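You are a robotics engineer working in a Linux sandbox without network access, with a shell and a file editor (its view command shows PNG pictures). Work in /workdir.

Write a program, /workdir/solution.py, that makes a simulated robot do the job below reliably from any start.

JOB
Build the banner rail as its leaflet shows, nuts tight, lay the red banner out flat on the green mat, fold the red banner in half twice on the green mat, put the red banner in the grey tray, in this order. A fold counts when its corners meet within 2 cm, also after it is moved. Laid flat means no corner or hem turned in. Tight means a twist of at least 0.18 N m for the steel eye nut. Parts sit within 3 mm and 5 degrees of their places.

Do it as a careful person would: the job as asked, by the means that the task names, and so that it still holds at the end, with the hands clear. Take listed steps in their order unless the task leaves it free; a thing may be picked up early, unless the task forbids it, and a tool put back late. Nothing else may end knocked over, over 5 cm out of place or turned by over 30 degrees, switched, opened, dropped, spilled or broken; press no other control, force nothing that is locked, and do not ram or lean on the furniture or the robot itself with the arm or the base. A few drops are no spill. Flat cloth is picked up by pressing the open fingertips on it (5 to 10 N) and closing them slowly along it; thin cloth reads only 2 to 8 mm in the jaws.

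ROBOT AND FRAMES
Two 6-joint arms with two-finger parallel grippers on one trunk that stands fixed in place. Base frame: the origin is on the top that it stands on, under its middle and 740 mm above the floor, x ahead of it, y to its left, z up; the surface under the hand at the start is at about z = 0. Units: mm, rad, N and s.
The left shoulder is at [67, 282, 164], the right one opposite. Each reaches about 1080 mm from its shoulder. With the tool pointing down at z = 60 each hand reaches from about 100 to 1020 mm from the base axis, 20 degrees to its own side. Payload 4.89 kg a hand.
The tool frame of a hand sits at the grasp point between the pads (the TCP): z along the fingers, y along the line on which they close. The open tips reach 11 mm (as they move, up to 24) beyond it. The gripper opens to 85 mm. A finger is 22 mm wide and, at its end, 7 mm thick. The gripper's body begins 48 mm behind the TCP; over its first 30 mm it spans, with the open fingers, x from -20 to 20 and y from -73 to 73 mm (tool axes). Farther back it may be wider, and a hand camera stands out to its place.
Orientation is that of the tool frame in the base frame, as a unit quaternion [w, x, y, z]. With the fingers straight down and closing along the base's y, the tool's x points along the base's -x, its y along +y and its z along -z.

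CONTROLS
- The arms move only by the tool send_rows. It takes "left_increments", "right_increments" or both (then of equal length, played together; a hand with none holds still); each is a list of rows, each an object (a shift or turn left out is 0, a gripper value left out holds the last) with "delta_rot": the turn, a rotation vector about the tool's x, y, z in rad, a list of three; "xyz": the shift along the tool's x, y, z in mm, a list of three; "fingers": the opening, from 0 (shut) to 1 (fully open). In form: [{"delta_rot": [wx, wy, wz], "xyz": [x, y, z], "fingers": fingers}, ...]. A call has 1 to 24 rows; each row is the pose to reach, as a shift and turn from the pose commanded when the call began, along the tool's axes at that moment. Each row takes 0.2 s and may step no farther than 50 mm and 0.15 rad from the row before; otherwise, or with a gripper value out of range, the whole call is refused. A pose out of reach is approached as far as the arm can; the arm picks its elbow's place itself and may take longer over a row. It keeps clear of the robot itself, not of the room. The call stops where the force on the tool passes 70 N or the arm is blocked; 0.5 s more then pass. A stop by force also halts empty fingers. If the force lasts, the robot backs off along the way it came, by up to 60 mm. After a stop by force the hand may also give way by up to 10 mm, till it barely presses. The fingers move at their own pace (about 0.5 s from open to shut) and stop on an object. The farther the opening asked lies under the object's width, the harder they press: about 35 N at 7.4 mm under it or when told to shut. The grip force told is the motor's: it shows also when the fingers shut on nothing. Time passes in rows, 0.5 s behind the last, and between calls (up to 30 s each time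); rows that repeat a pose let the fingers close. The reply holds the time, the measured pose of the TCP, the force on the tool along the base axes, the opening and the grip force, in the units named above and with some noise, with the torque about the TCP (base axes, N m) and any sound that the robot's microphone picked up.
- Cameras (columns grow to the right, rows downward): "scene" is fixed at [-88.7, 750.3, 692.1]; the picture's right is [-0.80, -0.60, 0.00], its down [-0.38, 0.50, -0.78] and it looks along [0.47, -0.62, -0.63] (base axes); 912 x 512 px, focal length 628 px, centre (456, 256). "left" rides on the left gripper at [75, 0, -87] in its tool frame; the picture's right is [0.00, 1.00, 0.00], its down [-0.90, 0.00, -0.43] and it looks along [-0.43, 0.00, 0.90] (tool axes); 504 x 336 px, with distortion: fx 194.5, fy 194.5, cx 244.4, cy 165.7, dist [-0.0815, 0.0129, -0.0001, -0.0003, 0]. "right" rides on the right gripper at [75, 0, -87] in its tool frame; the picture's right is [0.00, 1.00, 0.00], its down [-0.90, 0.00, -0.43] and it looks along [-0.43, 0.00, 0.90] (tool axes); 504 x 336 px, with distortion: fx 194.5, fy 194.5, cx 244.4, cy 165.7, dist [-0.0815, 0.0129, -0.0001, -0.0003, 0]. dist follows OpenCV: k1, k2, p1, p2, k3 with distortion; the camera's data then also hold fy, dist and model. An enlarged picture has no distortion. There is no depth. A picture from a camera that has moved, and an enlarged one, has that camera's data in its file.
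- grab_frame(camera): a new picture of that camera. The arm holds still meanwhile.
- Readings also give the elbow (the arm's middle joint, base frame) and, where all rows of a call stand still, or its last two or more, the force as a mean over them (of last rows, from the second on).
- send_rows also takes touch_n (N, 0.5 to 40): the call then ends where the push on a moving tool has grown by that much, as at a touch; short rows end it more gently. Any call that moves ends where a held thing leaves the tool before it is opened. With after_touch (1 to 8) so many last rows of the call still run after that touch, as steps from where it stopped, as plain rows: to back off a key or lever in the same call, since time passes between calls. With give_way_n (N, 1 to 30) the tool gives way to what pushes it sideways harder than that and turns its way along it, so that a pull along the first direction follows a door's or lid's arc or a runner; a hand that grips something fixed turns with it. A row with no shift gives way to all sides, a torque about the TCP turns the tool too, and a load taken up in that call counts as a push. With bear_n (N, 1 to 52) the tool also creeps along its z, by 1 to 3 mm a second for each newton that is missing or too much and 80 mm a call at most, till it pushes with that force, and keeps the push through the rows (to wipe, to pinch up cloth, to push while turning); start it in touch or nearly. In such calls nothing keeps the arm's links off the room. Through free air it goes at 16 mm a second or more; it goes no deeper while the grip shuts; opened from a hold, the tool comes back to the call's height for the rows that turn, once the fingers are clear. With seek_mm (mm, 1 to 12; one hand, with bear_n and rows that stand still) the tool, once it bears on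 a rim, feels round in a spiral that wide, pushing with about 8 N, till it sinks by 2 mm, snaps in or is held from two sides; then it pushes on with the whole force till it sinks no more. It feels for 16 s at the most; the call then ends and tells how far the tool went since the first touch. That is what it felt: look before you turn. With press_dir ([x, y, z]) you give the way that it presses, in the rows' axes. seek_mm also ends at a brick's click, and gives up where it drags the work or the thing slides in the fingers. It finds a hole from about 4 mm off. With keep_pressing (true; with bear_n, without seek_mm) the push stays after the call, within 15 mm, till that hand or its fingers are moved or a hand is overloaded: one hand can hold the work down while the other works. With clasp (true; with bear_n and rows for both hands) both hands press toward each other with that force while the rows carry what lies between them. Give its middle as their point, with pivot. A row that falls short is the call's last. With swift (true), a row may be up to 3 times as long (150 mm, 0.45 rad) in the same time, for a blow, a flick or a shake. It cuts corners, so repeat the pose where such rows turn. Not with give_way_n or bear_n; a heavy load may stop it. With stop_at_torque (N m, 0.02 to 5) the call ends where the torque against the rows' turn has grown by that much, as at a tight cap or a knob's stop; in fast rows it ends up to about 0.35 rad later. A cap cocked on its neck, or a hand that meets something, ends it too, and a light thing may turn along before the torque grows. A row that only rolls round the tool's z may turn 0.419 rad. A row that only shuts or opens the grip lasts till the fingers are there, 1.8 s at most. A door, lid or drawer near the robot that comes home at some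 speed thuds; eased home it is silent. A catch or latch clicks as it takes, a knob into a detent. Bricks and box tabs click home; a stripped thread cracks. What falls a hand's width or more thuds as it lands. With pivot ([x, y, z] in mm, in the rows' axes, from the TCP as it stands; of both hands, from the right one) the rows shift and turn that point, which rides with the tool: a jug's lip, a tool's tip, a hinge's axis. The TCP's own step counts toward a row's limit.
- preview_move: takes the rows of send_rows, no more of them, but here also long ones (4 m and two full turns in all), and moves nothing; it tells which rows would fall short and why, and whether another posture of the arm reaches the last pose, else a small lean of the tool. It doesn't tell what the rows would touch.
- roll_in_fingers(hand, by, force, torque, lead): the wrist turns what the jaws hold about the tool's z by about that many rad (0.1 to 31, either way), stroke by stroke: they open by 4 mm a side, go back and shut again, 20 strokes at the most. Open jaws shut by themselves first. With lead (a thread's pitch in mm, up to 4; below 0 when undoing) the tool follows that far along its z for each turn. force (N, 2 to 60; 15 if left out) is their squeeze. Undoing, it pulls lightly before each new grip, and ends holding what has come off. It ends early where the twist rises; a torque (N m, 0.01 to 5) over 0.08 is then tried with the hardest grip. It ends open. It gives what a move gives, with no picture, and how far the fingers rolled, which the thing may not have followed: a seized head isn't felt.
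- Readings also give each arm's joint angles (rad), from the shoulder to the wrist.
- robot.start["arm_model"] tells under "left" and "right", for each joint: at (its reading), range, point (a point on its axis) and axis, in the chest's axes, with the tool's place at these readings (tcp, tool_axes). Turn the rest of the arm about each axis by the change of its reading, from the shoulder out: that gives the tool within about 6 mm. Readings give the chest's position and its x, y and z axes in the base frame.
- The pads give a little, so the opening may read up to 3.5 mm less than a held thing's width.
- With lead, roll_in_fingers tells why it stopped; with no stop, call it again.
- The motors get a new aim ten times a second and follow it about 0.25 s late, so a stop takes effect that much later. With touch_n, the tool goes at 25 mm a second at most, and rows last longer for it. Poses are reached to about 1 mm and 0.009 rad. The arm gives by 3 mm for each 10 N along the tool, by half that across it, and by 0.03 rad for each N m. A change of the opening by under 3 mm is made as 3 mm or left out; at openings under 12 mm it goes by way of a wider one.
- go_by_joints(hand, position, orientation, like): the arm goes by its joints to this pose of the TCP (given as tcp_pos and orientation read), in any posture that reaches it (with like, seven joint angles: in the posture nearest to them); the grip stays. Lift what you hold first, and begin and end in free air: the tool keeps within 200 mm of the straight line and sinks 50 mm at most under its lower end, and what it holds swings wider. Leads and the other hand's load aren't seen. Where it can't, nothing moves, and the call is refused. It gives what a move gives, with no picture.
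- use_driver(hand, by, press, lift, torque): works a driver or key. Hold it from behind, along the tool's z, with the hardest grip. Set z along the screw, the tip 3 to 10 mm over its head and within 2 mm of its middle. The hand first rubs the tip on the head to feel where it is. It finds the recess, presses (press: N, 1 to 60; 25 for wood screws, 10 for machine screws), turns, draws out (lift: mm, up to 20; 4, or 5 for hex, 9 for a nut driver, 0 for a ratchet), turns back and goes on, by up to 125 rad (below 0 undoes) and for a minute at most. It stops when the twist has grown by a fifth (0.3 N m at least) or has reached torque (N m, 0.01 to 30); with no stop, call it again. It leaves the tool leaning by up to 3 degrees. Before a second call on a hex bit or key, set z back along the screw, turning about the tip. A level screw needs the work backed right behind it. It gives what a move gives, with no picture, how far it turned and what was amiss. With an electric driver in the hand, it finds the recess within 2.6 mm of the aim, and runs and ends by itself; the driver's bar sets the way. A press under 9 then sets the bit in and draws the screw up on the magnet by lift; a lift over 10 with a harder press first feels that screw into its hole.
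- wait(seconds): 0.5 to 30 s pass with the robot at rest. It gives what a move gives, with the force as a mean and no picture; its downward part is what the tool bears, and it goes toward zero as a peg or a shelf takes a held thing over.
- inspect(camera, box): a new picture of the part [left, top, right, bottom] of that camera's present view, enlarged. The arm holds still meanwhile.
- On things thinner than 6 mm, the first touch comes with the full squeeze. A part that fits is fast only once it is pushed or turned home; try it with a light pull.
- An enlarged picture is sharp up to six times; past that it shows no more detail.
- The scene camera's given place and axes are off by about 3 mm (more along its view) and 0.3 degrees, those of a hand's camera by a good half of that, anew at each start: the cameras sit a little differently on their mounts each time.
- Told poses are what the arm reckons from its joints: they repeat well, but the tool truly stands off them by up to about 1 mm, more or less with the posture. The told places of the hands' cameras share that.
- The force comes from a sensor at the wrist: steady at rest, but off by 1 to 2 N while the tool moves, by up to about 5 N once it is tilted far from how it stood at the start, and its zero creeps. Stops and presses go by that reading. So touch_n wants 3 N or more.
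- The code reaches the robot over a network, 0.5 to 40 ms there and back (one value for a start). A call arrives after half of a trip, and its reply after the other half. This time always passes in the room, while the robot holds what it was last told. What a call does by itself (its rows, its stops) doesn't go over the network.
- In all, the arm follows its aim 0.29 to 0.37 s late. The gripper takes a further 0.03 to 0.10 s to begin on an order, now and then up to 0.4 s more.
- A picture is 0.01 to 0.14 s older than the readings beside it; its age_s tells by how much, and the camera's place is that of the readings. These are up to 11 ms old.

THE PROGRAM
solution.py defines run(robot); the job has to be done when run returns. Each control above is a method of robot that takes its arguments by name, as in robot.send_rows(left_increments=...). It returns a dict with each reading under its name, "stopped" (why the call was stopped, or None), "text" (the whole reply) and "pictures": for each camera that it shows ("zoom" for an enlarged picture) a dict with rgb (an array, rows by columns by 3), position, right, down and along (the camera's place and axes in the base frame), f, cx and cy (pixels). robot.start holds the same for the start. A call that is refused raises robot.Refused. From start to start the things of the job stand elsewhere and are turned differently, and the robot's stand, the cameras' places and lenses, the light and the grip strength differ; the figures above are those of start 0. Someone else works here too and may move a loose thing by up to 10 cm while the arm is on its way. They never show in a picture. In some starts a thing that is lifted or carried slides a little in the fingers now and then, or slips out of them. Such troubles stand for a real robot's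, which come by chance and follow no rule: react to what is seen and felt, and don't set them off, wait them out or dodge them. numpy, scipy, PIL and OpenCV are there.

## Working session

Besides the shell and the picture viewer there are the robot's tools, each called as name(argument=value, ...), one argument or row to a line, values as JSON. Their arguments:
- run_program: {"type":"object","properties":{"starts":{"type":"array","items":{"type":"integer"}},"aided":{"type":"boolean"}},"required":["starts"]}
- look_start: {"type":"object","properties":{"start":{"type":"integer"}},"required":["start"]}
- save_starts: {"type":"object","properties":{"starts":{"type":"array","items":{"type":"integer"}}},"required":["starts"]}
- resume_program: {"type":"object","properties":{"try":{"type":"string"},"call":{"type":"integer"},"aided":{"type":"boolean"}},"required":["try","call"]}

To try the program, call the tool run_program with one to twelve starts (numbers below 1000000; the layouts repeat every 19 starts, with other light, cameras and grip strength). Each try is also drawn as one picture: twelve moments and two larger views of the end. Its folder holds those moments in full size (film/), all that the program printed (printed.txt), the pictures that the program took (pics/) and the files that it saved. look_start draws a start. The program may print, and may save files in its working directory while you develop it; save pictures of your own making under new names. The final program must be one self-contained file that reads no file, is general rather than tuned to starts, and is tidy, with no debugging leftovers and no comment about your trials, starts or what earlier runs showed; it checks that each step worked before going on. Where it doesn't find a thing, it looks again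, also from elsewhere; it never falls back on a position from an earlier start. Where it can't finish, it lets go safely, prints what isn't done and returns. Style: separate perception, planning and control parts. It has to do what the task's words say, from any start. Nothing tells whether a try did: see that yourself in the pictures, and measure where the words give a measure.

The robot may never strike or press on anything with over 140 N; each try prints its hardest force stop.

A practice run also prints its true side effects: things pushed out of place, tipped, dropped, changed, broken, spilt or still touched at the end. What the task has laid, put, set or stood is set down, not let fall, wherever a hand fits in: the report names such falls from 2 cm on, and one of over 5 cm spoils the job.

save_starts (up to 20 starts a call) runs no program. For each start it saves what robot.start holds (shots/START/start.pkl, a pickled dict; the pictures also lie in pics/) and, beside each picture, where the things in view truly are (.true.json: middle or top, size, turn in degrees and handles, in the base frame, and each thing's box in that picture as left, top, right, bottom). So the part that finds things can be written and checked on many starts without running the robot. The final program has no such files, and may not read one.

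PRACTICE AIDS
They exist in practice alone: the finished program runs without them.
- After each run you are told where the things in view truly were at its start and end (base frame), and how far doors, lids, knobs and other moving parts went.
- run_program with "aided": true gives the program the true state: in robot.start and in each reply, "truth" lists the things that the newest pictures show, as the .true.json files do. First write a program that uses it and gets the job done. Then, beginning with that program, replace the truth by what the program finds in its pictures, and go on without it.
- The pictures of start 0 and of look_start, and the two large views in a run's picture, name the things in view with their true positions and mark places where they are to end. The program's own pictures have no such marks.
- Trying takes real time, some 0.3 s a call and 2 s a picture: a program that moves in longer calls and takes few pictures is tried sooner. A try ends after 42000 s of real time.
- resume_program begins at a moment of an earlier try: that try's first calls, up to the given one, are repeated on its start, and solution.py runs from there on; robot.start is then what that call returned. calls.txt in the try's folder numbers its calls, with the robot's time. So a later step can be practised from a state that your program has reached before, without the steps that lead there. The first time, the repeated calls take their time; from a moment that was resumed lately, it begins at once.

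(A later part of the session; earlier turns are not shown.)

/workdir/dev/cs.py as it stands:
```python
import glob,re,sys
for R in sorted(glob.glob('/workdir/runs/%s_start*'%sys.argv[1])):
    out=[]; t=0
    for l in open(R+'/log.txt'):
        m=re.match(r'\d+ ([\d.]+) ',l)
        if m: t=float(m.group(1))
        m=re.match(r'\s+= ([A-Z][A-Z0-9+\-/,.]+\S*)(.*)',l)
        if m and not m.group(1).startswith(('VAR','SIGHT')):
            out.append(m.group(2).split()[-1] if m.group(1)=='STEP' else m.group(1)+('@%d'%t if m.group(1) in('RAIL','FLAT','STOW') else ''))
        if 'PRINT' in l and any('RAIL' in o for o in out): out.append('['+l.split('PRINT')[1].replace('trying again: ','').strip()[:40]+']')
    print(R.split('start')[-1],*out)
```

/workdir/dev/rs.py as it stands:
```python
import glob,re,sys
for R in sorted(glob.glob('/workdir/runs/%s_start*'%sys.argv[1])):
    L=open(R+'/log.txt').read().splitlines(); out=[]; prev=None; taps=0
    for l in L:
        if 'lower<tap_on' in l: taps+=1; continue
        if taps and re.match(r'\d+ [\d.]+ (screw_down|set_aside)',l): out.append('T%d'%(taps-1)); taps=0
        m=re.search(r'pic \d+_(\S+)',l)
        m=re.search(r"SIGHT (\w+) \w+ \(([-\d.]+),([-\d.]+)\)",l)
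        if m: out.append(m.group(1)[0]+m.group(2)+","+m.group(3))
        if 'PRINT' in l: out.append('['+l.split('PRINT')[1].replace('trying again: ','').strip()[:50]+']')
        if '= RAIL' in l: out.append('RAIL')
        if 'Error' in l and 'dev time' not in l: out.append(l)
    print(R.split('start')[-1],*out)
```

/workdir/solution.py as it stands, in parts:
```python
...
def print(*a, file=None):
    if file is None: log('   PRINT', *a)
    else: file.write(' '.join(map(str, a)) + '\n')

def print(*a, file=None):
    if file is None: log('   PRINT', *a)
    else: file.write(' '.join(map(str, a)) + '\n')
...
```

run_program(
  starts=[435,436,440,441,442,443,444,445,446,447,448,449],
  aided=true,
)

```text
start 435: the program ran to its end; ended at 606 s after 366 calls; force stops 0; side effects: none; picture: runs/110_start435/film.png
truly, at the start (base frame, mm): black clamp strip middle [303.0, 340.0, 5.0], turned 4.0 degrees; white nylon spacer middle [214.0, 421.0, 5.0], turned 60.0 degrees; white nylon spacer middle [422.0, 392.0, 5.0], turned 169.0 degrees; steel eye nut middle [490.0, 322.0, 8.0], turned 15.0 degrees; steel eye nut middle [407.0, 451.0, 8.0], turned 106.0 degrees; red banner middle [354.0, -109.0, 25.0], its own corners [[235.0, -165.0, 4.0], [343.0, -169.0, 5.0], [484.0, -204.0, 4.0], [401.0, -43.0, 16.0]], 25% lying open; green mat top [372.0, -100.0, 3.0], turned -90.0 degrees; grey tray top [475.0, -522.0, 4.0], turned -70.0 degrees; banner rail leaflet middle [644.0, 200.0, 133.0], turned -90.0 degrees; banner rail middle [372.0, 235.0, 29.0], turned 0.0 degrees
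truly, at the end (base frame, mm): black clamp strip middle [372.0, 236.0, 28.0], turned 0.0 degrees; white nylon spacer middle [257.0, 236.0, 38.0], turned 112.0 degrees; steel eye nut middle [257.0, 236.0, 63.0], turned 179.0 degrees; steel eye nut middle [487.0, 235.0, 63.0], turned 1.0 degrees; red banner middle [501.0, -516.0, 9.0], its own corners [[620.0, -513.0, 11.0], [622.0, -519.0, 5.0], [624.0, -523.0, 9.0], [622.0, -530.0, 9.0]], 27% lying open; green mat top [372.0, -100.0, 3.0], turned -90.0 degrees; grey tray top [475.0, -522.0, 4.0], turned -70.0 degrees; banner rail middle [372.0, 235.0, 29.0], turned 0.0 degrees; grey tray middle [475.0, -522.0, 18.0], turned -70.0 degrees; banner rail leaflet middle [644.0, 200.0, 133.0], turned -90.0 degrees

start 436: the program ran to its end; ended at 852 s after 511 calls; force stops 0; side effects: none; picture: runs/110_start436/film.png
truly, at the start (base frame, mm): black clamp strip middle [372.0, 307.0, 5.0], turned 0.0 degrees; white nylon spacer middle [177.0, 214.0, 5.0], turned -117.0 degrees; white nylon spacer middle [449.0, 355.0, 5.0], turned -151.0 degrees; steel eye nut middle [250.0, 361.0, 8.0], turned -32.0 degrees; steel eye nut middle [279.0, 450.0, 8.0], turned 72.0 degrees; red banner middle [447.0, -120.0, 23.0], its own corners [[352.0, -218.0, 4.0], [455.0, -202.0, 4.0], [529.0, -165.0, 4.0], [427.0, 10.0, 4.0]], 28% lying open; green mat top [372.0, -100.0, 3.0], turned -90.0 degrees; grey tray top [329.0, -503.0, 4.0], turned -95.0 degrees; banner rail leaflet middle [644.0, 200.0, 133.0], turned -90.0 degrees; banner rail middle [372.0, 235.0, 29.0], turned 0.0 degrees
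truly, at the end (base frame, mm): black clamp strip middle [372.0, 235.0, 28.0], turned 0.0 degrees; white nylon spacer middle [487.0, 235.0, 38.0], turned 156.0 degrees; steel eye nut middle [257.0, 236.0, 63.0], turned -1.0 degrees; steel eye nut middle [487.0, 235.0, 63.0], turned 0.0 degrees; red banner middle [358.0, -508.0, 9.0], its own corners [[465.0, -576.0, 12.0], [453.0, -578.0, 16.0], [457.0, -573.0, 17.0], [462.0, -572.0, 9.0]], 26% lying open; green mat top [372.0, -100.0, 3.0], turned -90.0 degrees; grey tray top [329.0, -503.0, 4.0], turned -95.0 degrees; banner rail middle [372.0, 235.0, 29.0], turned 0.0 degrees; grey tray middle [329.0, -503.0, 18.0], turned -95.0 degrees; banner rail leaflet middle [654.0, 201.0, 133.0], turned -90.0 degrees

start 440: the program ran to its end; ended at 542 s after 321 calls; force stops 0; side effects: none; picture: runs/110_start440/film.png
truly, at the start (base frame, mm): black clamp strip middle [281.0, 273.0, 5.0], turned -8.0 degrees; white nylon spacer middle [319.0, 386.0, 5.0], turned -124.0 degrees; white nylon spacer middle [305.0, 342.0, 5.0], turned -88.0 degrees; steel eye nut middle [383.0, 407.0, 8.0], turned 104.0 degrees; steel eye nut middle [250.0, 381.0, 8.0], turned 20.0 degrees; red banner middle [312.0, -154.0, 25.0], its own corners [[256.0, -279.0, 4.0], [343.0, -218.0, 4.0], [473.0, -159.0, 4.0], [303.0, -81.0, 16.0]], 25% lying open; banner rail leaflet middle [599.0, 197.0, 133.0], turned -90.0 degrees; banner rail middle [322.0, 185.0, 29.0], turned 0.0 degrees
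truly, at the end (base frame, mm): black clamp strip middle [322.0, 185.0, 28.0], turned 0.0 degrees; white nylon spacer middle [437.0, 185.0, 38.0], turned -177.0 degrees; steel eye nut middle [437.0, 185.0, 63.0], turned 2.0 degrees; red banner middle [452.0, -596.0, 10.0], its own corners [[555.0, -660.0, 14.0], [556.0, -655.0, 6.0], [558.0, -659.0, 7.0], [550.0, -664.0, 9.0]], 25% lying open; green mat top [322.0, -150.0, 3.0], turned -90.0 degrees; grey tray top [424.0, -590.0, 4.0], turned -95.0 degrees; banner rail middle [322.0, 185.0, 29.0], turned 0.0 degrees; grey tray middle [424.0, -590.0, 18.0], turned -95.0 degrees; banner rail leaflet middle [599.0, 197.0, 133.0], turned -90.0 degrees

start 441: the program ran to its end; ended at 597 s after 354 calls; force stops 0; side effects: none; picture: runs/110_start441/film.png
truly, at the start (base frame, mm): black clamp strip middle [284.0, 264.0, 5.0], turned 1.0 degrees; white nylon spacer middle [187.0, 314.0, 5.0], turned 52.0 degrees; white nylon spacer middle [377.0, 425.0, 5.0], turned -130.0 degrees; steel eye nut middle [262.0, 392.0, 8.0], turned 166.0 degrees; steel eye nut middle [450.0, 377.0, 8.0], turned 155.0 degrees; red banner middle [323.0, -114.0, 22.0], its own corners [[215.0, -198.0, 4.0], [311.0, -188.0, 4.0], [486.0, -181.0, 4.0], [342.0, -17.0, 4.0]], 33% lying open; banner rail leaflet middle [600.0, 178.0, 133.0], turned -91.0 degrees; banner rail middle [322.0, 185.0, 29.0], turned 0.0 degrees
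truly, at the end (base frame, mm): black clamp strip middle [321.0, 186.0, 28.0], turned 0.0 degrees; white nylon spacer middle [436.0, 185.0, 38.0], turned -174.0 degrees; steel eye nut middle [436.0, 185.0, 63.0], turned -2.0 degrees; steel eye nut middle [206.0, 186.0, 63.0], turned 2.0 degrees; red banner middle [376.0, -598.0, 9.0], its own corners [[494.0, -629.0, 15.0], [493.0, -628.0, 5.0], [495.0, -630.0, 7.0], [490.0, -633.0, 13.0]], 26% lying open; green mat top [322.0, -150.0, 3.0], turned -90.0 degrees; grey tray top [346.0, -604.0, 4.0], turned -77.0 degrees; banner rail middle [321.0, 185.0, 29.0], turned 0.0 degrees; grey tray middle [346.0, -604.0, 18.0], turned -77.0 degrees; banner rail leaflet middle [600.0, 178.0, 133.0], turned -91.0 degrees

start 442: the program ran to its end; ended at 989 s after 598 calls; force stops 0; side effects: banner is still touched; picture: runs/110_start442/film.png
truly, at the start (base frame, mm): black clamp strip middle [384.0, 306.0, 5.0], turned 0.0 degrees; white nylon spacer middle [284.0, 445.0, 5.0], turned 137.0 degrees; white nylon spacer middle [442.0, 401.0, 5.0], turned 87.0 degrees; steel eye nut middle [171.0, 362.0, 8.0], turned -104.0 degrees; steel eye nut middle [281.0, 382.0, 8.0], turned -63.0 degrees; red banner middle [353.0, -125.0, 26.0], its own corners [[233.0, -179.0, 4.0], [344.0, -186.0, 4.0], [462.0, -229.0, 18.0], [304.0, -120.0, 53.0]], 21% lying open; green mat top [372.0, -100.0, 3.0], turned -90.0 degrees; banner rail leaflet middle [648.0, 210.0, 133.0], turned -90.0 degrees
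truly, at the end (base frame, mm): black clamp strip middle [372.0, 236.0, 28.0], turned 0.0 degrees; white nylon spacer middle [257.0, 236.0, 38.0], turned 54.0 degrees; white nylon spacer middle [487.0, 235.0, 38.0], turned 40.0 degrees; steel eye nut middle [487.0, 235.0, 63.0], turned -2.0 degrees; steel eye nut middle [257.0, 236.0, 63.0], turned 2.0 degrees; red banner middle [303.0, -58.0, 4.0], its own corners [[443.0, 159.0, 4.0], [181.0, 147.0, 1.0], [162.0, -272.0, 8.0], [428.0, -273.0, 16.0]], 100% lying open; green mat top [372.0, -100.0, 3.0], turned -90.0 degrees; grey tray top [332.0, -533.0, 4.0], turned -93.0 degrees; banner rail middle [372.0, 236.0, 29.0], turned 0.0 degrees; grey tray middle [332.0, -533.0, 18.0], turned -93.0 degrees; banner rail leaflet middle [650.0, 211.0, 133.0], turned -90.0 degrees

start 443: the program ran to its end; ended at 618 s after 388 calls; force stops 0; side effects: none; picture: runs/110_start443/film.png
truly, at the start (base frame, mm): black clamp strip middle [307.0, 479.0, 5.0], turned 5.0 degrees; white nylon spacer middle [198.0, 357.0, 5.0], turned -131.0 degrees; white nylon spacer middle [392.0, 359.0, 5.0], turned -49.0 degrees; steel eye nut middle [495.0, 335.0, 8.0], turned 146.0 degrees; steel eye nut middle [453.0, 406.0, 8.0], turned 52.0 degrees; red banner middle [347.0, -101.0, 27.0], its own corners [[226.0, -152.0, 4.0], [336.0, -159.0, 4.0], [480.0, -197.0, 12.0], [363.0, -36.0, 52.0]], 23% lying open; grey tray top [317.0, -473.0, 4.0], turned -102.0 degrees
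truly, at the end (base frame, mm): black clamp strip middle [372.0, 285.0, 28.0], turned 0.0 degrees; white nylon spacer middle [487.0, 284.0, 38.0], turned 76.0 degrees; white nylon spacer middle [257.0, 285.0, 38.0], turned -99.0 degrees; steel eye nut middle [256.0, 286.0, 63.0], turned -3.0 degrees; steel eye nut middle [486.0, 285.0, 63.0], turned -4.0 degrees; red banner middle [341.0, -476.0, 9.0], its own corners [[436.0, -554.0, 9.0], [432.0, -553.0, 5.0], [433.0, -555.0, 7.0], [430.0, -558.0, 7.0]], 26% lying open; green mat top [372.0, -50.0, 3.0], turned -90.0 degrees; grey tray top [317.0, -473.0, 4.0], turned -102.0 degrees; banner rail middle [372.0, 285.0, 29.0], turned 0.0 degrees; grey tray middle [317.0, -473.0, 18.0], turned -102.0 degrees; banner rail leaflet middle [644.0, 250.0, 133.0], turned -90.0 degrees

start 444: the program ran to its end; ended at 733 s after 442 calls; force stops 0; side effects: none; picture: runs/110_start444/film.png
truly, at the start (base frame, mm): black clamp strip middle [291.0, 327.0, 5.0], turned -10.0 degrees; white nylon spacer middle [506.0, 321.0, 5.0], turned -42.0 degrees; white nylon spacer middle [385.0, 446.0, 5.0], turned -62.0 degrees; steel eye nut middle [316.0, 457.0, 8.0], turned -10.0 degrees; steel eye nut middle [452.0, 475.0, 8.0], turned 43.0 degrees; red banner middle [330.0, -58.0, 24.0], its own corners [[265.0, -158.0, 4.0], [351.0, -159.0, 4.0], [498.0, -65.0, 10.0], [323.0, 28.0, 30.0]], 23% lying open; green mat top [372.0, -100.0, 3.0], turned -90.0 degrees; grey tray top [390.0, -510.0, 4.0], turned -88.0 degrees; banner rail leaflet middle [644.0, 200.0, 133.0], turned -90.0 degrees; banner rail middle [372.0, 235.0, 29.0], turned 0.0 degrees
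truly, at the end (base frame, mm): black clamp strip middle [373.0, 236.0, 28.0], turned 0.0 degrees; white nylon spacer middle [258.0, 236.0, 38.0], turned -91.0 degrees; white nylon spacer middle [488.0, 235.0, 38.0], turned -141.0 degrees; steel eye nut middle [257.0, 236.0, 63.0], turned -1.0 degrees; steel eye nut middle [487.0, 235.0, 63.0], turned -1.0 degrees; red banner middle [421.0, -512.0, 9.0], its own corners [[528.0, -568.0, 12.0], [527.0, -572.0, 5.0], [527.0, -572.0, 8.0], [522.0, -573.0, 11.0]], 26% lying open; green mat top [372.0, -100.0, 3.0], turned -90.0 degrees; grey tray top [390.0, -510.0, 4.0], turned -88.0 degrees; banner rail middle [372.0, 235.0, 29.0], turned 0.0 degrees; grey tray middle [390.0, -510.0, 18.0], turned -88.0 degrees; banner rail leaflet middle [644.0, 200.0, 133.0], turned -90.0 degrees

start 445: the program ran to its end; ended at 960 s after 567 calls; force stops 0; side effects: none; picture: runs/110_start445/film.png
truly, at the start (base frame, mm): black clamp strip middle [250.0, 261.0, 5.0], turned 8.0 degrees; white nylon spacer middle [67.0, 291.0, 5.0], turned 27.0 degrees; white nylon spacer middle [261.0, 424.0, 5.0], turned 77.0 degrees; steel eye nut middle [275.0, 364.0, 8.0], turned -162.0 degrees; steel eye nut middle [355.0, 340.0, 8.0], turned 119.0 degrees; red banner middle [389.0, -201.0, 25.0], its own corners [[265.0, -253.0, 4.0], [372.0, -256.0, 4.0], [490.0, -324.0, 4.0], [447.0, -146.0, 5.0]], 25% lying open; green mat top [322.0, -150.0, 3.0], turned -90.0 degrees; grey tray top [381.0, -557.0, 4.0], turned -86.0 degrees; banner rail leaflet middle [594.0, 150.0, 133.0], turned -90.0 degrees
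truly, at the end (base frame, mm): black clamp strip middle [321.0, 185.0, 28.0], turned 0.0 degrees; white nylon spacer middle [437.0, 186.0, 38.0], turned 20.0 degrees; steel eye nut middle [436.0, 185.0, 63.0], turned 1.0 degrees; steel eye nut middle [207.0, 186.0, 63.0], turned 178.0 degrees; red banner middle [415.0, -555.0, 9.0], its own corners [[527.0, -610.0, 9.0], [515.0, -615.0, 10.0], [521.0, -609.0, 12.0], [527.0, -605.0, 5.0]], 27% lying open; green mat top [322.0, -150.0, 3.0], turned -90.0 degrees; grey tray top [381.0, -557.0, 4.0], turned -86.0 degrees; banner rail middle [321.0, 185.0, 29.0], turned 0.0 degrees; grey tray middle [381.0, -557.0, 18.0], turned -86.0 degrees; banner rail leaflet middle [594.0, 150.0, 133.0], turned -90.0 degrees

start 446: the program ran to its end; ended at 625 s after 395 calls; force stops 0; side effects: none; picture: runs/110_start446/film.png
truly, at the start (base frame, mm): black clamp strip middle [335.0, 309.0, 5.0], turned 5.0 degrees; white nylon spacer middle [228.0, 432.0, 5.0], turned 68.0 degrees; white nylon spacer middle [340.0, 411.0, 5.0], turned 73.0 degrees; steel eye nut middle [478.0, 378.0, 8.0], turned -180.0 degrees; steel eye nut middle [388.0, 449.0, 8.0], turned -36.0 degrees; red banner middle [359.0, -37.0, 25.0], its own corners [[294.0, -137.0, 4.0], [380.0, -95.0, 4.0], [520.0, -39.0, 22.0], [330.0, -47.0, 69.0]], 22% lying open; green mat top [372.0, -100.0, 3.0], turned -90.0 degrees; banner rail leaflet middle [644.0, 200.0, 133.0], turned -90.0 degrees; banner rail middle [372.0, 235.0, 29.0], turned 0.0 degrees
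truly, at the end (base frame, mm): black clamp strip middle [372.0, 235.0, 28.0], turned 0.0 degrees; white nylon spacer middle [487.0, 235.0, 38.0], turned -103.0 degrees; white nylon spacer middle [257.0, 235.0, 38.0], turned 15.0 degrees; steel eye nut middle [257.0, 236.0, 63.0], turned 1.0 degrees; steel eye nut middle [487.0, 235.0, 63.0], turned -1.0 degrees; red banner middle [409.0, -511.0, 10.0], its own corners [[516.0, -566.0, 12.0], [516.0, -571.0, 5.0], [516.0, -571.0, 7.0], [508.0, -574.0, 14.0]], 25% lying open; green mat top [372.0, -100.0, 3.0], turned -90.0 degrees; grey tray top [382.0, -515.0, 4.0], turned -91.0 degrees; banner rail middle [372.0, 235.0, 29.0], turned 0.0 degrees; grey tray middle [382.0, -515.0, 18.0], turned -91.0 degrees; banner rail leaflet middle [644.0, 200.0, 133.0], turned -90.0 degrees

start 447: the program ran to its end; ended at 728 s after 477 calls; force stops 0; side effects: none; picture: runs/110_start447/film.png
truly, at the start (base frame, mm): black clamp strip middle [373.0, 311.0, 5.0], turned -3.0 degrees; white nylon spacer middle [296.0, 388.0, 5.0], turned -124.0 degrees; white nylon spacer middle [523.0, 387.0, 5.0], turned 88.0 degrees; steel eye nut middle [79.0, 264.0, 8.0], turned -94.0 degrees; steel eye nut middle [383.0, 373.0, 8.0], turned -99.0 degrees; red banner middle [320.0, -47.0, 24.0], its own corners [[256.0, -169.0, 4.0], [353.0, -109.0, 8.0], [435.0, -65.0, 4.0], [280.0, 10.0, 51.0]], 22% lying open; green mat top [372.0, -100.0, 3.0], turned -90.0 degrees; grey tray top [331.0, -548.0, 4.0], turned -96.0 degrees; banner rail leaflet middle [646.0, 218.0, 133.0], turned -89.0 degrees; banner rail middle [372.0, 235.0, 29.0], turned 0.0 degrees
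truly, at the end (base frame, mm): black clamp strip middle [373.0, 235.0, 28.0], turned 0.0 degrees; white nylon spacer middle [488.0, 235.0, 38.0], turned 35.0 degrees; white nylon spacer middle [258.0, 235.0, 38.0], turned 49.0 degrees; steel eye nut middle [257.0, 236.0, 63.0], turned 1.0 degrees; steel eye nut middle [487.0, 235.0, 63.0], turned 0.0 degrees; red banner middle [356.0, -551.0, 9.0], its own corners [[462.0, -610.0, 10.0], [462.0, -613.0, 5.0], [462.0, -613.0, 7.0], [455.0, -620.0, 9.0]], 26% lying open; green mat top [372.0, -100.0, 3.0], turned -90.0 degrees; grey tray top [331.0, -548.0, 4.0], turned -96.0 degrees; banner rail middle [372.0, 235.0, 29.0], turned 0.0 degrees; grey tray middle [331.0, -548.0, 18.0], turned -96.0 degrees; banner rail leaflet middle [646.0, 218.0, 133.0], turned -89.0 degrees

start 448: the program ran to its end; ended at 1273 s after 859 calls; force stops 0; side effects: none; picture: runs/110_start448/film.png
truly, at the start (base frame, mm): black clamp strip middle [342.0, 320.0, 5.0], turned 4.0 degrees; white nylon spacer middle [219.0, 421.0, 5.0], turned -105.0 degrees; white nylon spacer middle [376.0, 406.0, 5.0], turned -48.0 degrees; steel eye nut middle [328.0, 385.0, 8.0], turned 74.0 degrees; steel eye nut middle [450.0, 418.0, 8.0], turned -160.0 degrees; red banner middle [399.0, -164.0, 27.0], its own corners [[323.0, -252.0, 4.0], [410.0, -221.0, 4.0], [537.0, -193.0, 4.0], [370.0, -95.0, 33.0]], 21% lying open; green mat top [372.0, -100.0, 3.0], turned -90.0 degrees; banner rail leaflet middle [644.0, 200.0, 133.0], turned -90.0 degrees; banner rail middle [372.0, 235.0, 29.0], turned 0.0 degrees
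truly, at the end (base frame, mm): black clamp strip middle [372.0, 235.0, 28.0], turned 0.0 degrees; white nylon spacer middle [256.0, 236.0, 38.0], turned -113.0 degrees; steel eye nut middle [257.0, 236.0, 63.0], turned -180.0 degrees; steel eye nut middle [487.0, 235.0, 63.0], turned 178.0 degrees; red banner middle [388.0, -46.0, 4.0], its own corners [[529.0, 170.0, 6.0], [254.0, 171.0, 4.0], [251.0, -264.0, 9.0], [526.0, -262.0, 4.0]], 100% lying open; green mat top [372.0, -100.0, 3.0], turned -90.0 degrees; grey tray top [443.0, -546.0, 4.0], turned -91.0 degrees; banner rail middle [372.0, 235.0, 29.0], turned 0.0 degrees; banner rail leaflet middle [644.0, 200.0, 133.0], turned -90.0 degrees

start 449: the program ran to its end; ended at 577 s after 365 calls; force stops 0; side effects: none; picture: runs/110_start449/film.png
truly, at the start (base frame, mm): black clamp strip middle [364.0, 271.0, 5.0], turned -1.0 degrees; white nylon spacer middle [446.0, 372.0, 5.0], turned 63.0 degrees; white nylon spacer middle [176.0, 391.0, 5.0], turned -85.0 degrees; steel eye nut middle [37.0, 172.0, 8.0], turned -7.0 degrees; steel eye nut middle [375.0, 348.0, 8.0], turned 125.0 degrees; red banner middle [367.0, -94.0, 25.0], its own corners [[288.0, -198.0, 4.0], [391.0, -157.0, 4.0], [525.0, -120.0, 6.0], [369.0, -22.0, 29.0]], 23% lying open; green mat top [372.0, -150.0, 3.0], turned -90.0 degrees; grey tray top [401.0, -581.0, 4.0], turned -84.0 degrees; banner rail leaflet middle [644.0, 150.0, 133.0], turned -90.0 degrees; banner rail middle [372.0, 185.0, 29.0], turned 0.0 degrees
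truly, at the end (base frame, mm): black clamp strip middle [372.0, 186.0, 28.0], turned 0.0 degrees; white nylon spacer middle [257.0, 185.0, 38.0], turned 3.0 degrees; steel eye nut middle [256.0, 186.0, 63.0], turned 0.0 degrees; steel eye nut middle [486.0, 185.0, 63.0], turned 2.0 degrees; red banner middle [428.0, -578.0, 9.0], its own corners [[542.0, -623.0, 9.0], [539.0, -626.0, 5.0], [540.0, -626.0, 7.0], [536.0, -630.0, 8.0]], 26% lying open; green mat top [372.0, -150.0, 3.0], turned -90.0 degrees; grey tray top [401.0, -581.0, 4.0], turned -84.0 degrees; banner rail middle [371.0, 186.0, 29.0], turned 0.0 degrees; grey tray middle [401.0, -581.0, 18.0], turned -84.0 degrees; banner rail leaflet middle [644.0, 150.0, 133.0], turned -90.0 degrees
```

```bash
cd /workdir; python dev/cs.py 110 | cut -c1-1100; python dev/ps.py 110 110; python dev/rs.py 110 | cut -c1-400
```

```text
435 RAIL@404 0.24/o0.25 COR OPP NXT0 0.99/o0.97 WIP 0.99/o0.97 STR 1.02/o1.00 FLAT@503 FOLD2 0.27/S17 JUT2,11 STOW@559 WID4.6 END/S17 END/S17 JUT1,13 STOWED1 [done: the rail is built and the banner l]
436 RAIL@372 0.28/o0.28 COR OPP NONXT 0.59/o0.57 COR OPP NXT0 [the banner slipped out of the left hand] 0.24/o0.24 COR OPP NONXT 0.54/o0.52 COR OPP NXT0 0.93/o0.91 [the fingers did not get the banner] 0.95/o0.93 COR OPP NXT0 0.98/o0.96 WIP 0.99/o0.97 STR 1.01/o1.00 SCR 1.02/o1.00 FLAT@752 FOLD2 0.26/S13 JUT2,5 STOW@808 WID4.8 END/S13 END/S13 JUT7,6 STOWED1 [done: the rail is built and the banner l]
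440 RAIL@350 0.25/o0.25 COR OPP NXT0 0.99/o0.97 WIP 0.99/o0.97 FLAT@445 FOLD2 0.27/S16 JUT3,4 STOW@496 WID4.5 END/S11 END/S11 JUT4,5 STOWED1 [done: the rail is built and the banner l]
441 RAIL@378 0.32/o0.33 COR OPP NXT0 1.00/o0.98 WIP 1.00/o0.98 STR 1.02/o1.00 FLAT@494 FOLD2 0.27/S13 JUT3,7 STOW@550 WID4.4 END/S10 END/S10 JUT3,4 STOWED1 [done: the rail is built and the banner l]
442 RAIL@386 0.21/o0.21 COR OPP NONXT 0.44/o0.42 COR OPP NONXT 0.59/o0.59 COR OPP 0.53/o0.51 COR OPP NONXT 0.42/o0.42 COR OPP NXT0 0.44/o0.45 COR OPP 0.63/o0.64 COR OPP 0.57/o0.55 COR OPP NONXT 0.28/o0.28 COR OPP NONXT 0.61/o0.58 COR OPP NXT0 1.00/o0.98 WIP 1.00/o0.99 STR 1.00/o1.00 PLA 1.01/o1.00 STR 1.01/o0.99
443 RAIL@424 0.23/o0.23 COR OPP NXT0 0.99/o0.98 WIP 0.99/o0.98 STR 1.01/o1.00 FLAT@523 FOLD2 0.27/S12 JUT2,7 STOW@574 WID4.5 END/S7 END/S7 JUT3,4 STOWED1 [done: the rail is built and the banner l]
444 RAIL@386 0.22/o0.23 COR OPP NONXT 0.45/o0.42 COR OPP 0.48/o0.47 COR OPP NONXT 0.52/o0.53 COR OPP NXT0 0.99/o0.96 WIP 0.99/o0.97 STR 1.02/o1.00 FLAT@636 FOLD2 0.27/S14 JUT1,6 STOW@687 WID4.3 END/S8 END/S8 JUT4,6 STOWED1 [done: the rail is built and the banner l]
445 RAIL@406 0.24/o0.25 COR OPP NONXT 0.59/o0.57 COR OPP 0.38/o0.37 COR OPP NXT0 0.86/o0.84 COR OPP NONXT 0.53/o0.52 COR OPP 0.41/o0.40 COR OPP NONXT 0.55/o0.54 COR OPP NXT0 0.93/o0.91 WIP 0.94/o0.92 STR 1.00/o0.98 STR 1.01/o0.99 FLAT@854 FOLD2 0.27/S13 JUT0,4 STOW@914 WID4.5 END/S16 END/S16 JUT6,5 STOWED1 [done: the rail is built and the banner l]
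446 RAIL@424 0.22/o0.22 COR OPP NXT0 0.99/o0.99 WIP 0.99/o0.99 STR 1.01/o1.00 FLAT@523 FOLD2 0.27/S16 JUT2,10 STOW@580 WID4.4 END/S12 END/S12 JUT4,9 STOWED1 [done: the rail is built and the banner l]
447 RAIL@479 0.21/o0.22 COR OPP 0.62/o0.62 COR OPP NXT0 0.97/o0.96 WIP 1.00/o0.98 STR 1.01/o1.00 FLAT@631 FOLD2 0.27/S14 JUT0,9 STOW@681 WID4.3 END/S12 END/S12 JUT2,9 STOWED1 [done: the rail is built and the banner l]
448 RAIL@672 0.20/o0.21 COR OPP NONXT 0.63/o0.60 COR OPP NXT0 0.95/o0.95 HEM+1 0.99/o0.97 WIP 1.00/o0.98 STR 1.02/o1.00 SCR 1.02/o1.00 FLAT@860 FOLD2 0.27/S13 JUT2,8 STOW@918 WID5.3 END/S20 END/S20 JUT3,22 STOWED0 0.23/S20 COR NOOPP 0.23/S57 COR NOOPP 0.24/P56 COR OPP NONXT 0.41/o0.40 COR OPP NONXT 0.63/o0.59 COR OPP NXT0 0.97/o0.96 HEM+1 0.96/o0.93 WIP 0.99/o0.97 STR 1.01/o1.00 SCR
449 RAIL@375 0.22/o0.23 COR OPP NXT0 0.99/o0.98 WIP 0.99/o0.98 STR 1.02/o1.00 FLAT@477 FOLD2 0.27/S13 JUT3,5 STOW@531 WID4.8 END/S9 END/S9 JUT4,7 STOWED1 [done: the rail is built and the banner l]
130
start high free-air Fz -0.5..0.0 n 5 caught 1.00 end force<3: 0.40
start high free-air Fz 0.0..0.4 n 9 caught 1.00 end force<3: 0.00
start high free-air Fz 0.4..0.8 n 15 caught 1.00 end force<3: 0.07
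start high free-air Fz 0.8..1.1 n 8 caught 1.00 end force<3: 0.00
start high free-air Fz 1.1..2.0 n 4 caught 1.00 end force<3: 0.00
start low free-air Fz -5.0..-0.5 n 1 caught 1.00 end force<3: 0.00
start low free-air Fz -0.5..0.0 n 13 caught 0.92 end force<3: 0.00
start low free-air Fz 0.0..0.4 n 31 caught 0.97 end force<3: 0.00
start low free-air Fz 0.4..0.8 n 28 caught 0.96 end force<3: 0.00
start low free-air Fz 0.8..1.1 n 8 caught 0.88 end force<3: 0.00
start low free-air Fz 1.1..2.0 n 7 caught 0.86 end force<3: 0.00
start low free-air Fz 2.0..50.0 n 1 caught 0.00 end force<3: 0.00
end force -5 3 3 caught 1.00
end force 3 5 1 caught 1.00
end force 5 10 110 caught 0.95
end force 10 15 15 caught 1.00
end force 15 99 1 caught 1.00
435 [a move was cut short: stopped in row 1 (right hand] T5 T1 RAIL [done: the rail is built and the banner lies folded]
436 T1 T2 RAIL [the banner slipped out of the left hand] [the fingers did not get the banner] [done: the rail is built and the banner lies folded]
440 T1 T1 RAIL [done: the rail is built and the banner lies folded]
441 [the lying nut slipped] T2 T1 RAIL [done: the rail is built and the banner lies folded]
442 [the flat spacer is no longer where it was seen] T1 T1 RAIL
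443 [the fingers missed the standing nut] [the standing nut is no longer where it was seen] T1 T1 RAIL [done: the rail is built and the banner lies folded]
444 T1 T1 RAIL [done: the rail is built and the banner lies folded]
445 [a move was cut short: stopped in row 6 (right hand] T1 T1 RAIL [done: the rail is built and the banner lies folded]
446 [the fingers missed the strip] T1 T2 RAIL [done: the rail is built and the banner lies folded]
447 [the fingers missed the flat spacer] [the flat spacer is no longer where it was seen] [the nut did not go on] T19 T1 T1 RAIL [done: the rail is built and the banner lies folded]
448 [the standing nut slipped] [the fingers missed the standing nut] [the standing nut is no longer where it was seen] [a move was cut short: stopped in row 5 (right hand] [a move was cut short: stopped in row 9 (right hand] [the lying nut slipped] [a move was cut short: stopped in row 5 (right hand] [the standing nut has slid in the fingers] [the nut did not go on] T19 T1 [the lying nut slipped] 
449 [the fingers missed the standing nut] [the standing nut is no longer where it was seen] T1 T1 RAIL [done: the rail is built and the banner lies folded]
```

```bash
cd /workdir && cat src/*.py > solution.py && wc -l src/*.py solution.py && python -m py_compile solution.py && awk 'length>130' solution.py | head; python -m pyflakes solution.py 2>&1 | head; grep -n -i -E "start [0-9]|trial|debug|TODO|XXX|run [0-9]|truth|open\(|\.save|imwrite" solution.py | head -20; diff -r src /tmp/src_v17 && echo same
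```

```text
   126 src/10_geometry.py
   252 src/20_vision.py
   108 src/22_shapes.py
   184 src/24_find.py
   249 src/30_banner.py
   123 src/40_grasps.py
   444 src/45_pinches.py
   159 src/50_arms.py
   113 src/52_eyes.py
   534 src/60_rail.py
   609 src/70_cloth.py
    32 src/80_run.py
  2933 solution.py
  5866 total
python3.13: No module named pyflakes
852:    def is_open(self):
2499:        if not (sheet.is_open() and self.smooth(sheet) or self.by_hem(sheet)):
same
```

```bash
cd /workdir && cp solution.py /tmp/solution_v17.py && python - <<'E'
import ast,re
src=open('solution.py').read()
t=ast.parse(src)
defs=[]
for n in ast.walk(t):
    if isinstance(n,(ast.FunctionDef,ast.ClassDef)): defs.append(n.name)
for n in t.body:
    if isinstance(n,ast.Assign):
        for tg in n.targets:
            for x in ast.walk(tg):
                if isinstance(x,ast.Name): defs.append(x.id)
    if isinstance(n,(ast.Import,ast.ImportFrom)):
        for a in n.names: defs.append((a.asname or a.name).split('.')[0])
for d in sorted(set(defs)):
    if len(re.findall(r'\b'+re.escape(d)+r'\b',src))<2: print('unused',d)
E
sed -n 1,40p solution.py; cat src/80_run.py
```

```text
"""Builds the banner rail, lays the banner out flat, folds it twice and puts it in the tray.

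The parts follow in this order: geometry, perception, planning, control and the job itself.
Lengths are in mm and angles in rad, in the robot's base frame.
"""
import math
from collections import namedtuple

import cv2
import numpy as np
from scipy import ndimage, optimize
from scipy.spatial.transform import Rotation

# ======================================================================================
# Geometry
# ======================================================================================

UP = np.array([0.0, 0.0, 1.0])
TOOL_DOWN = np.diag([-1.0, 1.0, -1.0])
HANDS = ("left", "right")


class Failed(Exception):
    """A step of the job cannot be completed."""


class Mishap(Exception):
    """An attempt went wrong; another one may succeed."""


def vec(*values):
    return np.array(values, float)


def unit(v):
    v = np.asarray(v, float)
    return v / max(np.linalg.norm(v), 1e-9)


def norm(v):


# ======================================================================================
# The job
# ======================================================================================

def let_go_safely(bench, banner):
    """Sets down whatever is held and lifts the hands clear."""
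    try:
        if bench.held:
            bench.recover()
        elif bench.scene.mat:
            banner.fingers.recover()
    except (Mishap, Failed) as trouble:
        print("the hands are not clear:", trouble)


def run(robot):
    arms, scene = Arms(robot), Scene()
    eyes = Eyes(arms)
    bench, banner = Bench(arms, eyes, scene), BannerJob(arms, eyes, scene)
    undone = "the rail, and laying out, folding and putting away the banner"
    try:
        bench.overview()
        RailBuilder(arms, eyes, scene, bench).build()
        undone = "the banner is not folded in the tray"
        banner.do()
    except (Mishap, Failed) as trouble:
        let_go_safely(bench, banner)
        print(f"not done: {undone} ({trouble})")
    else:
        print("done: the rail is built and the banner lies folded in the tray")
```

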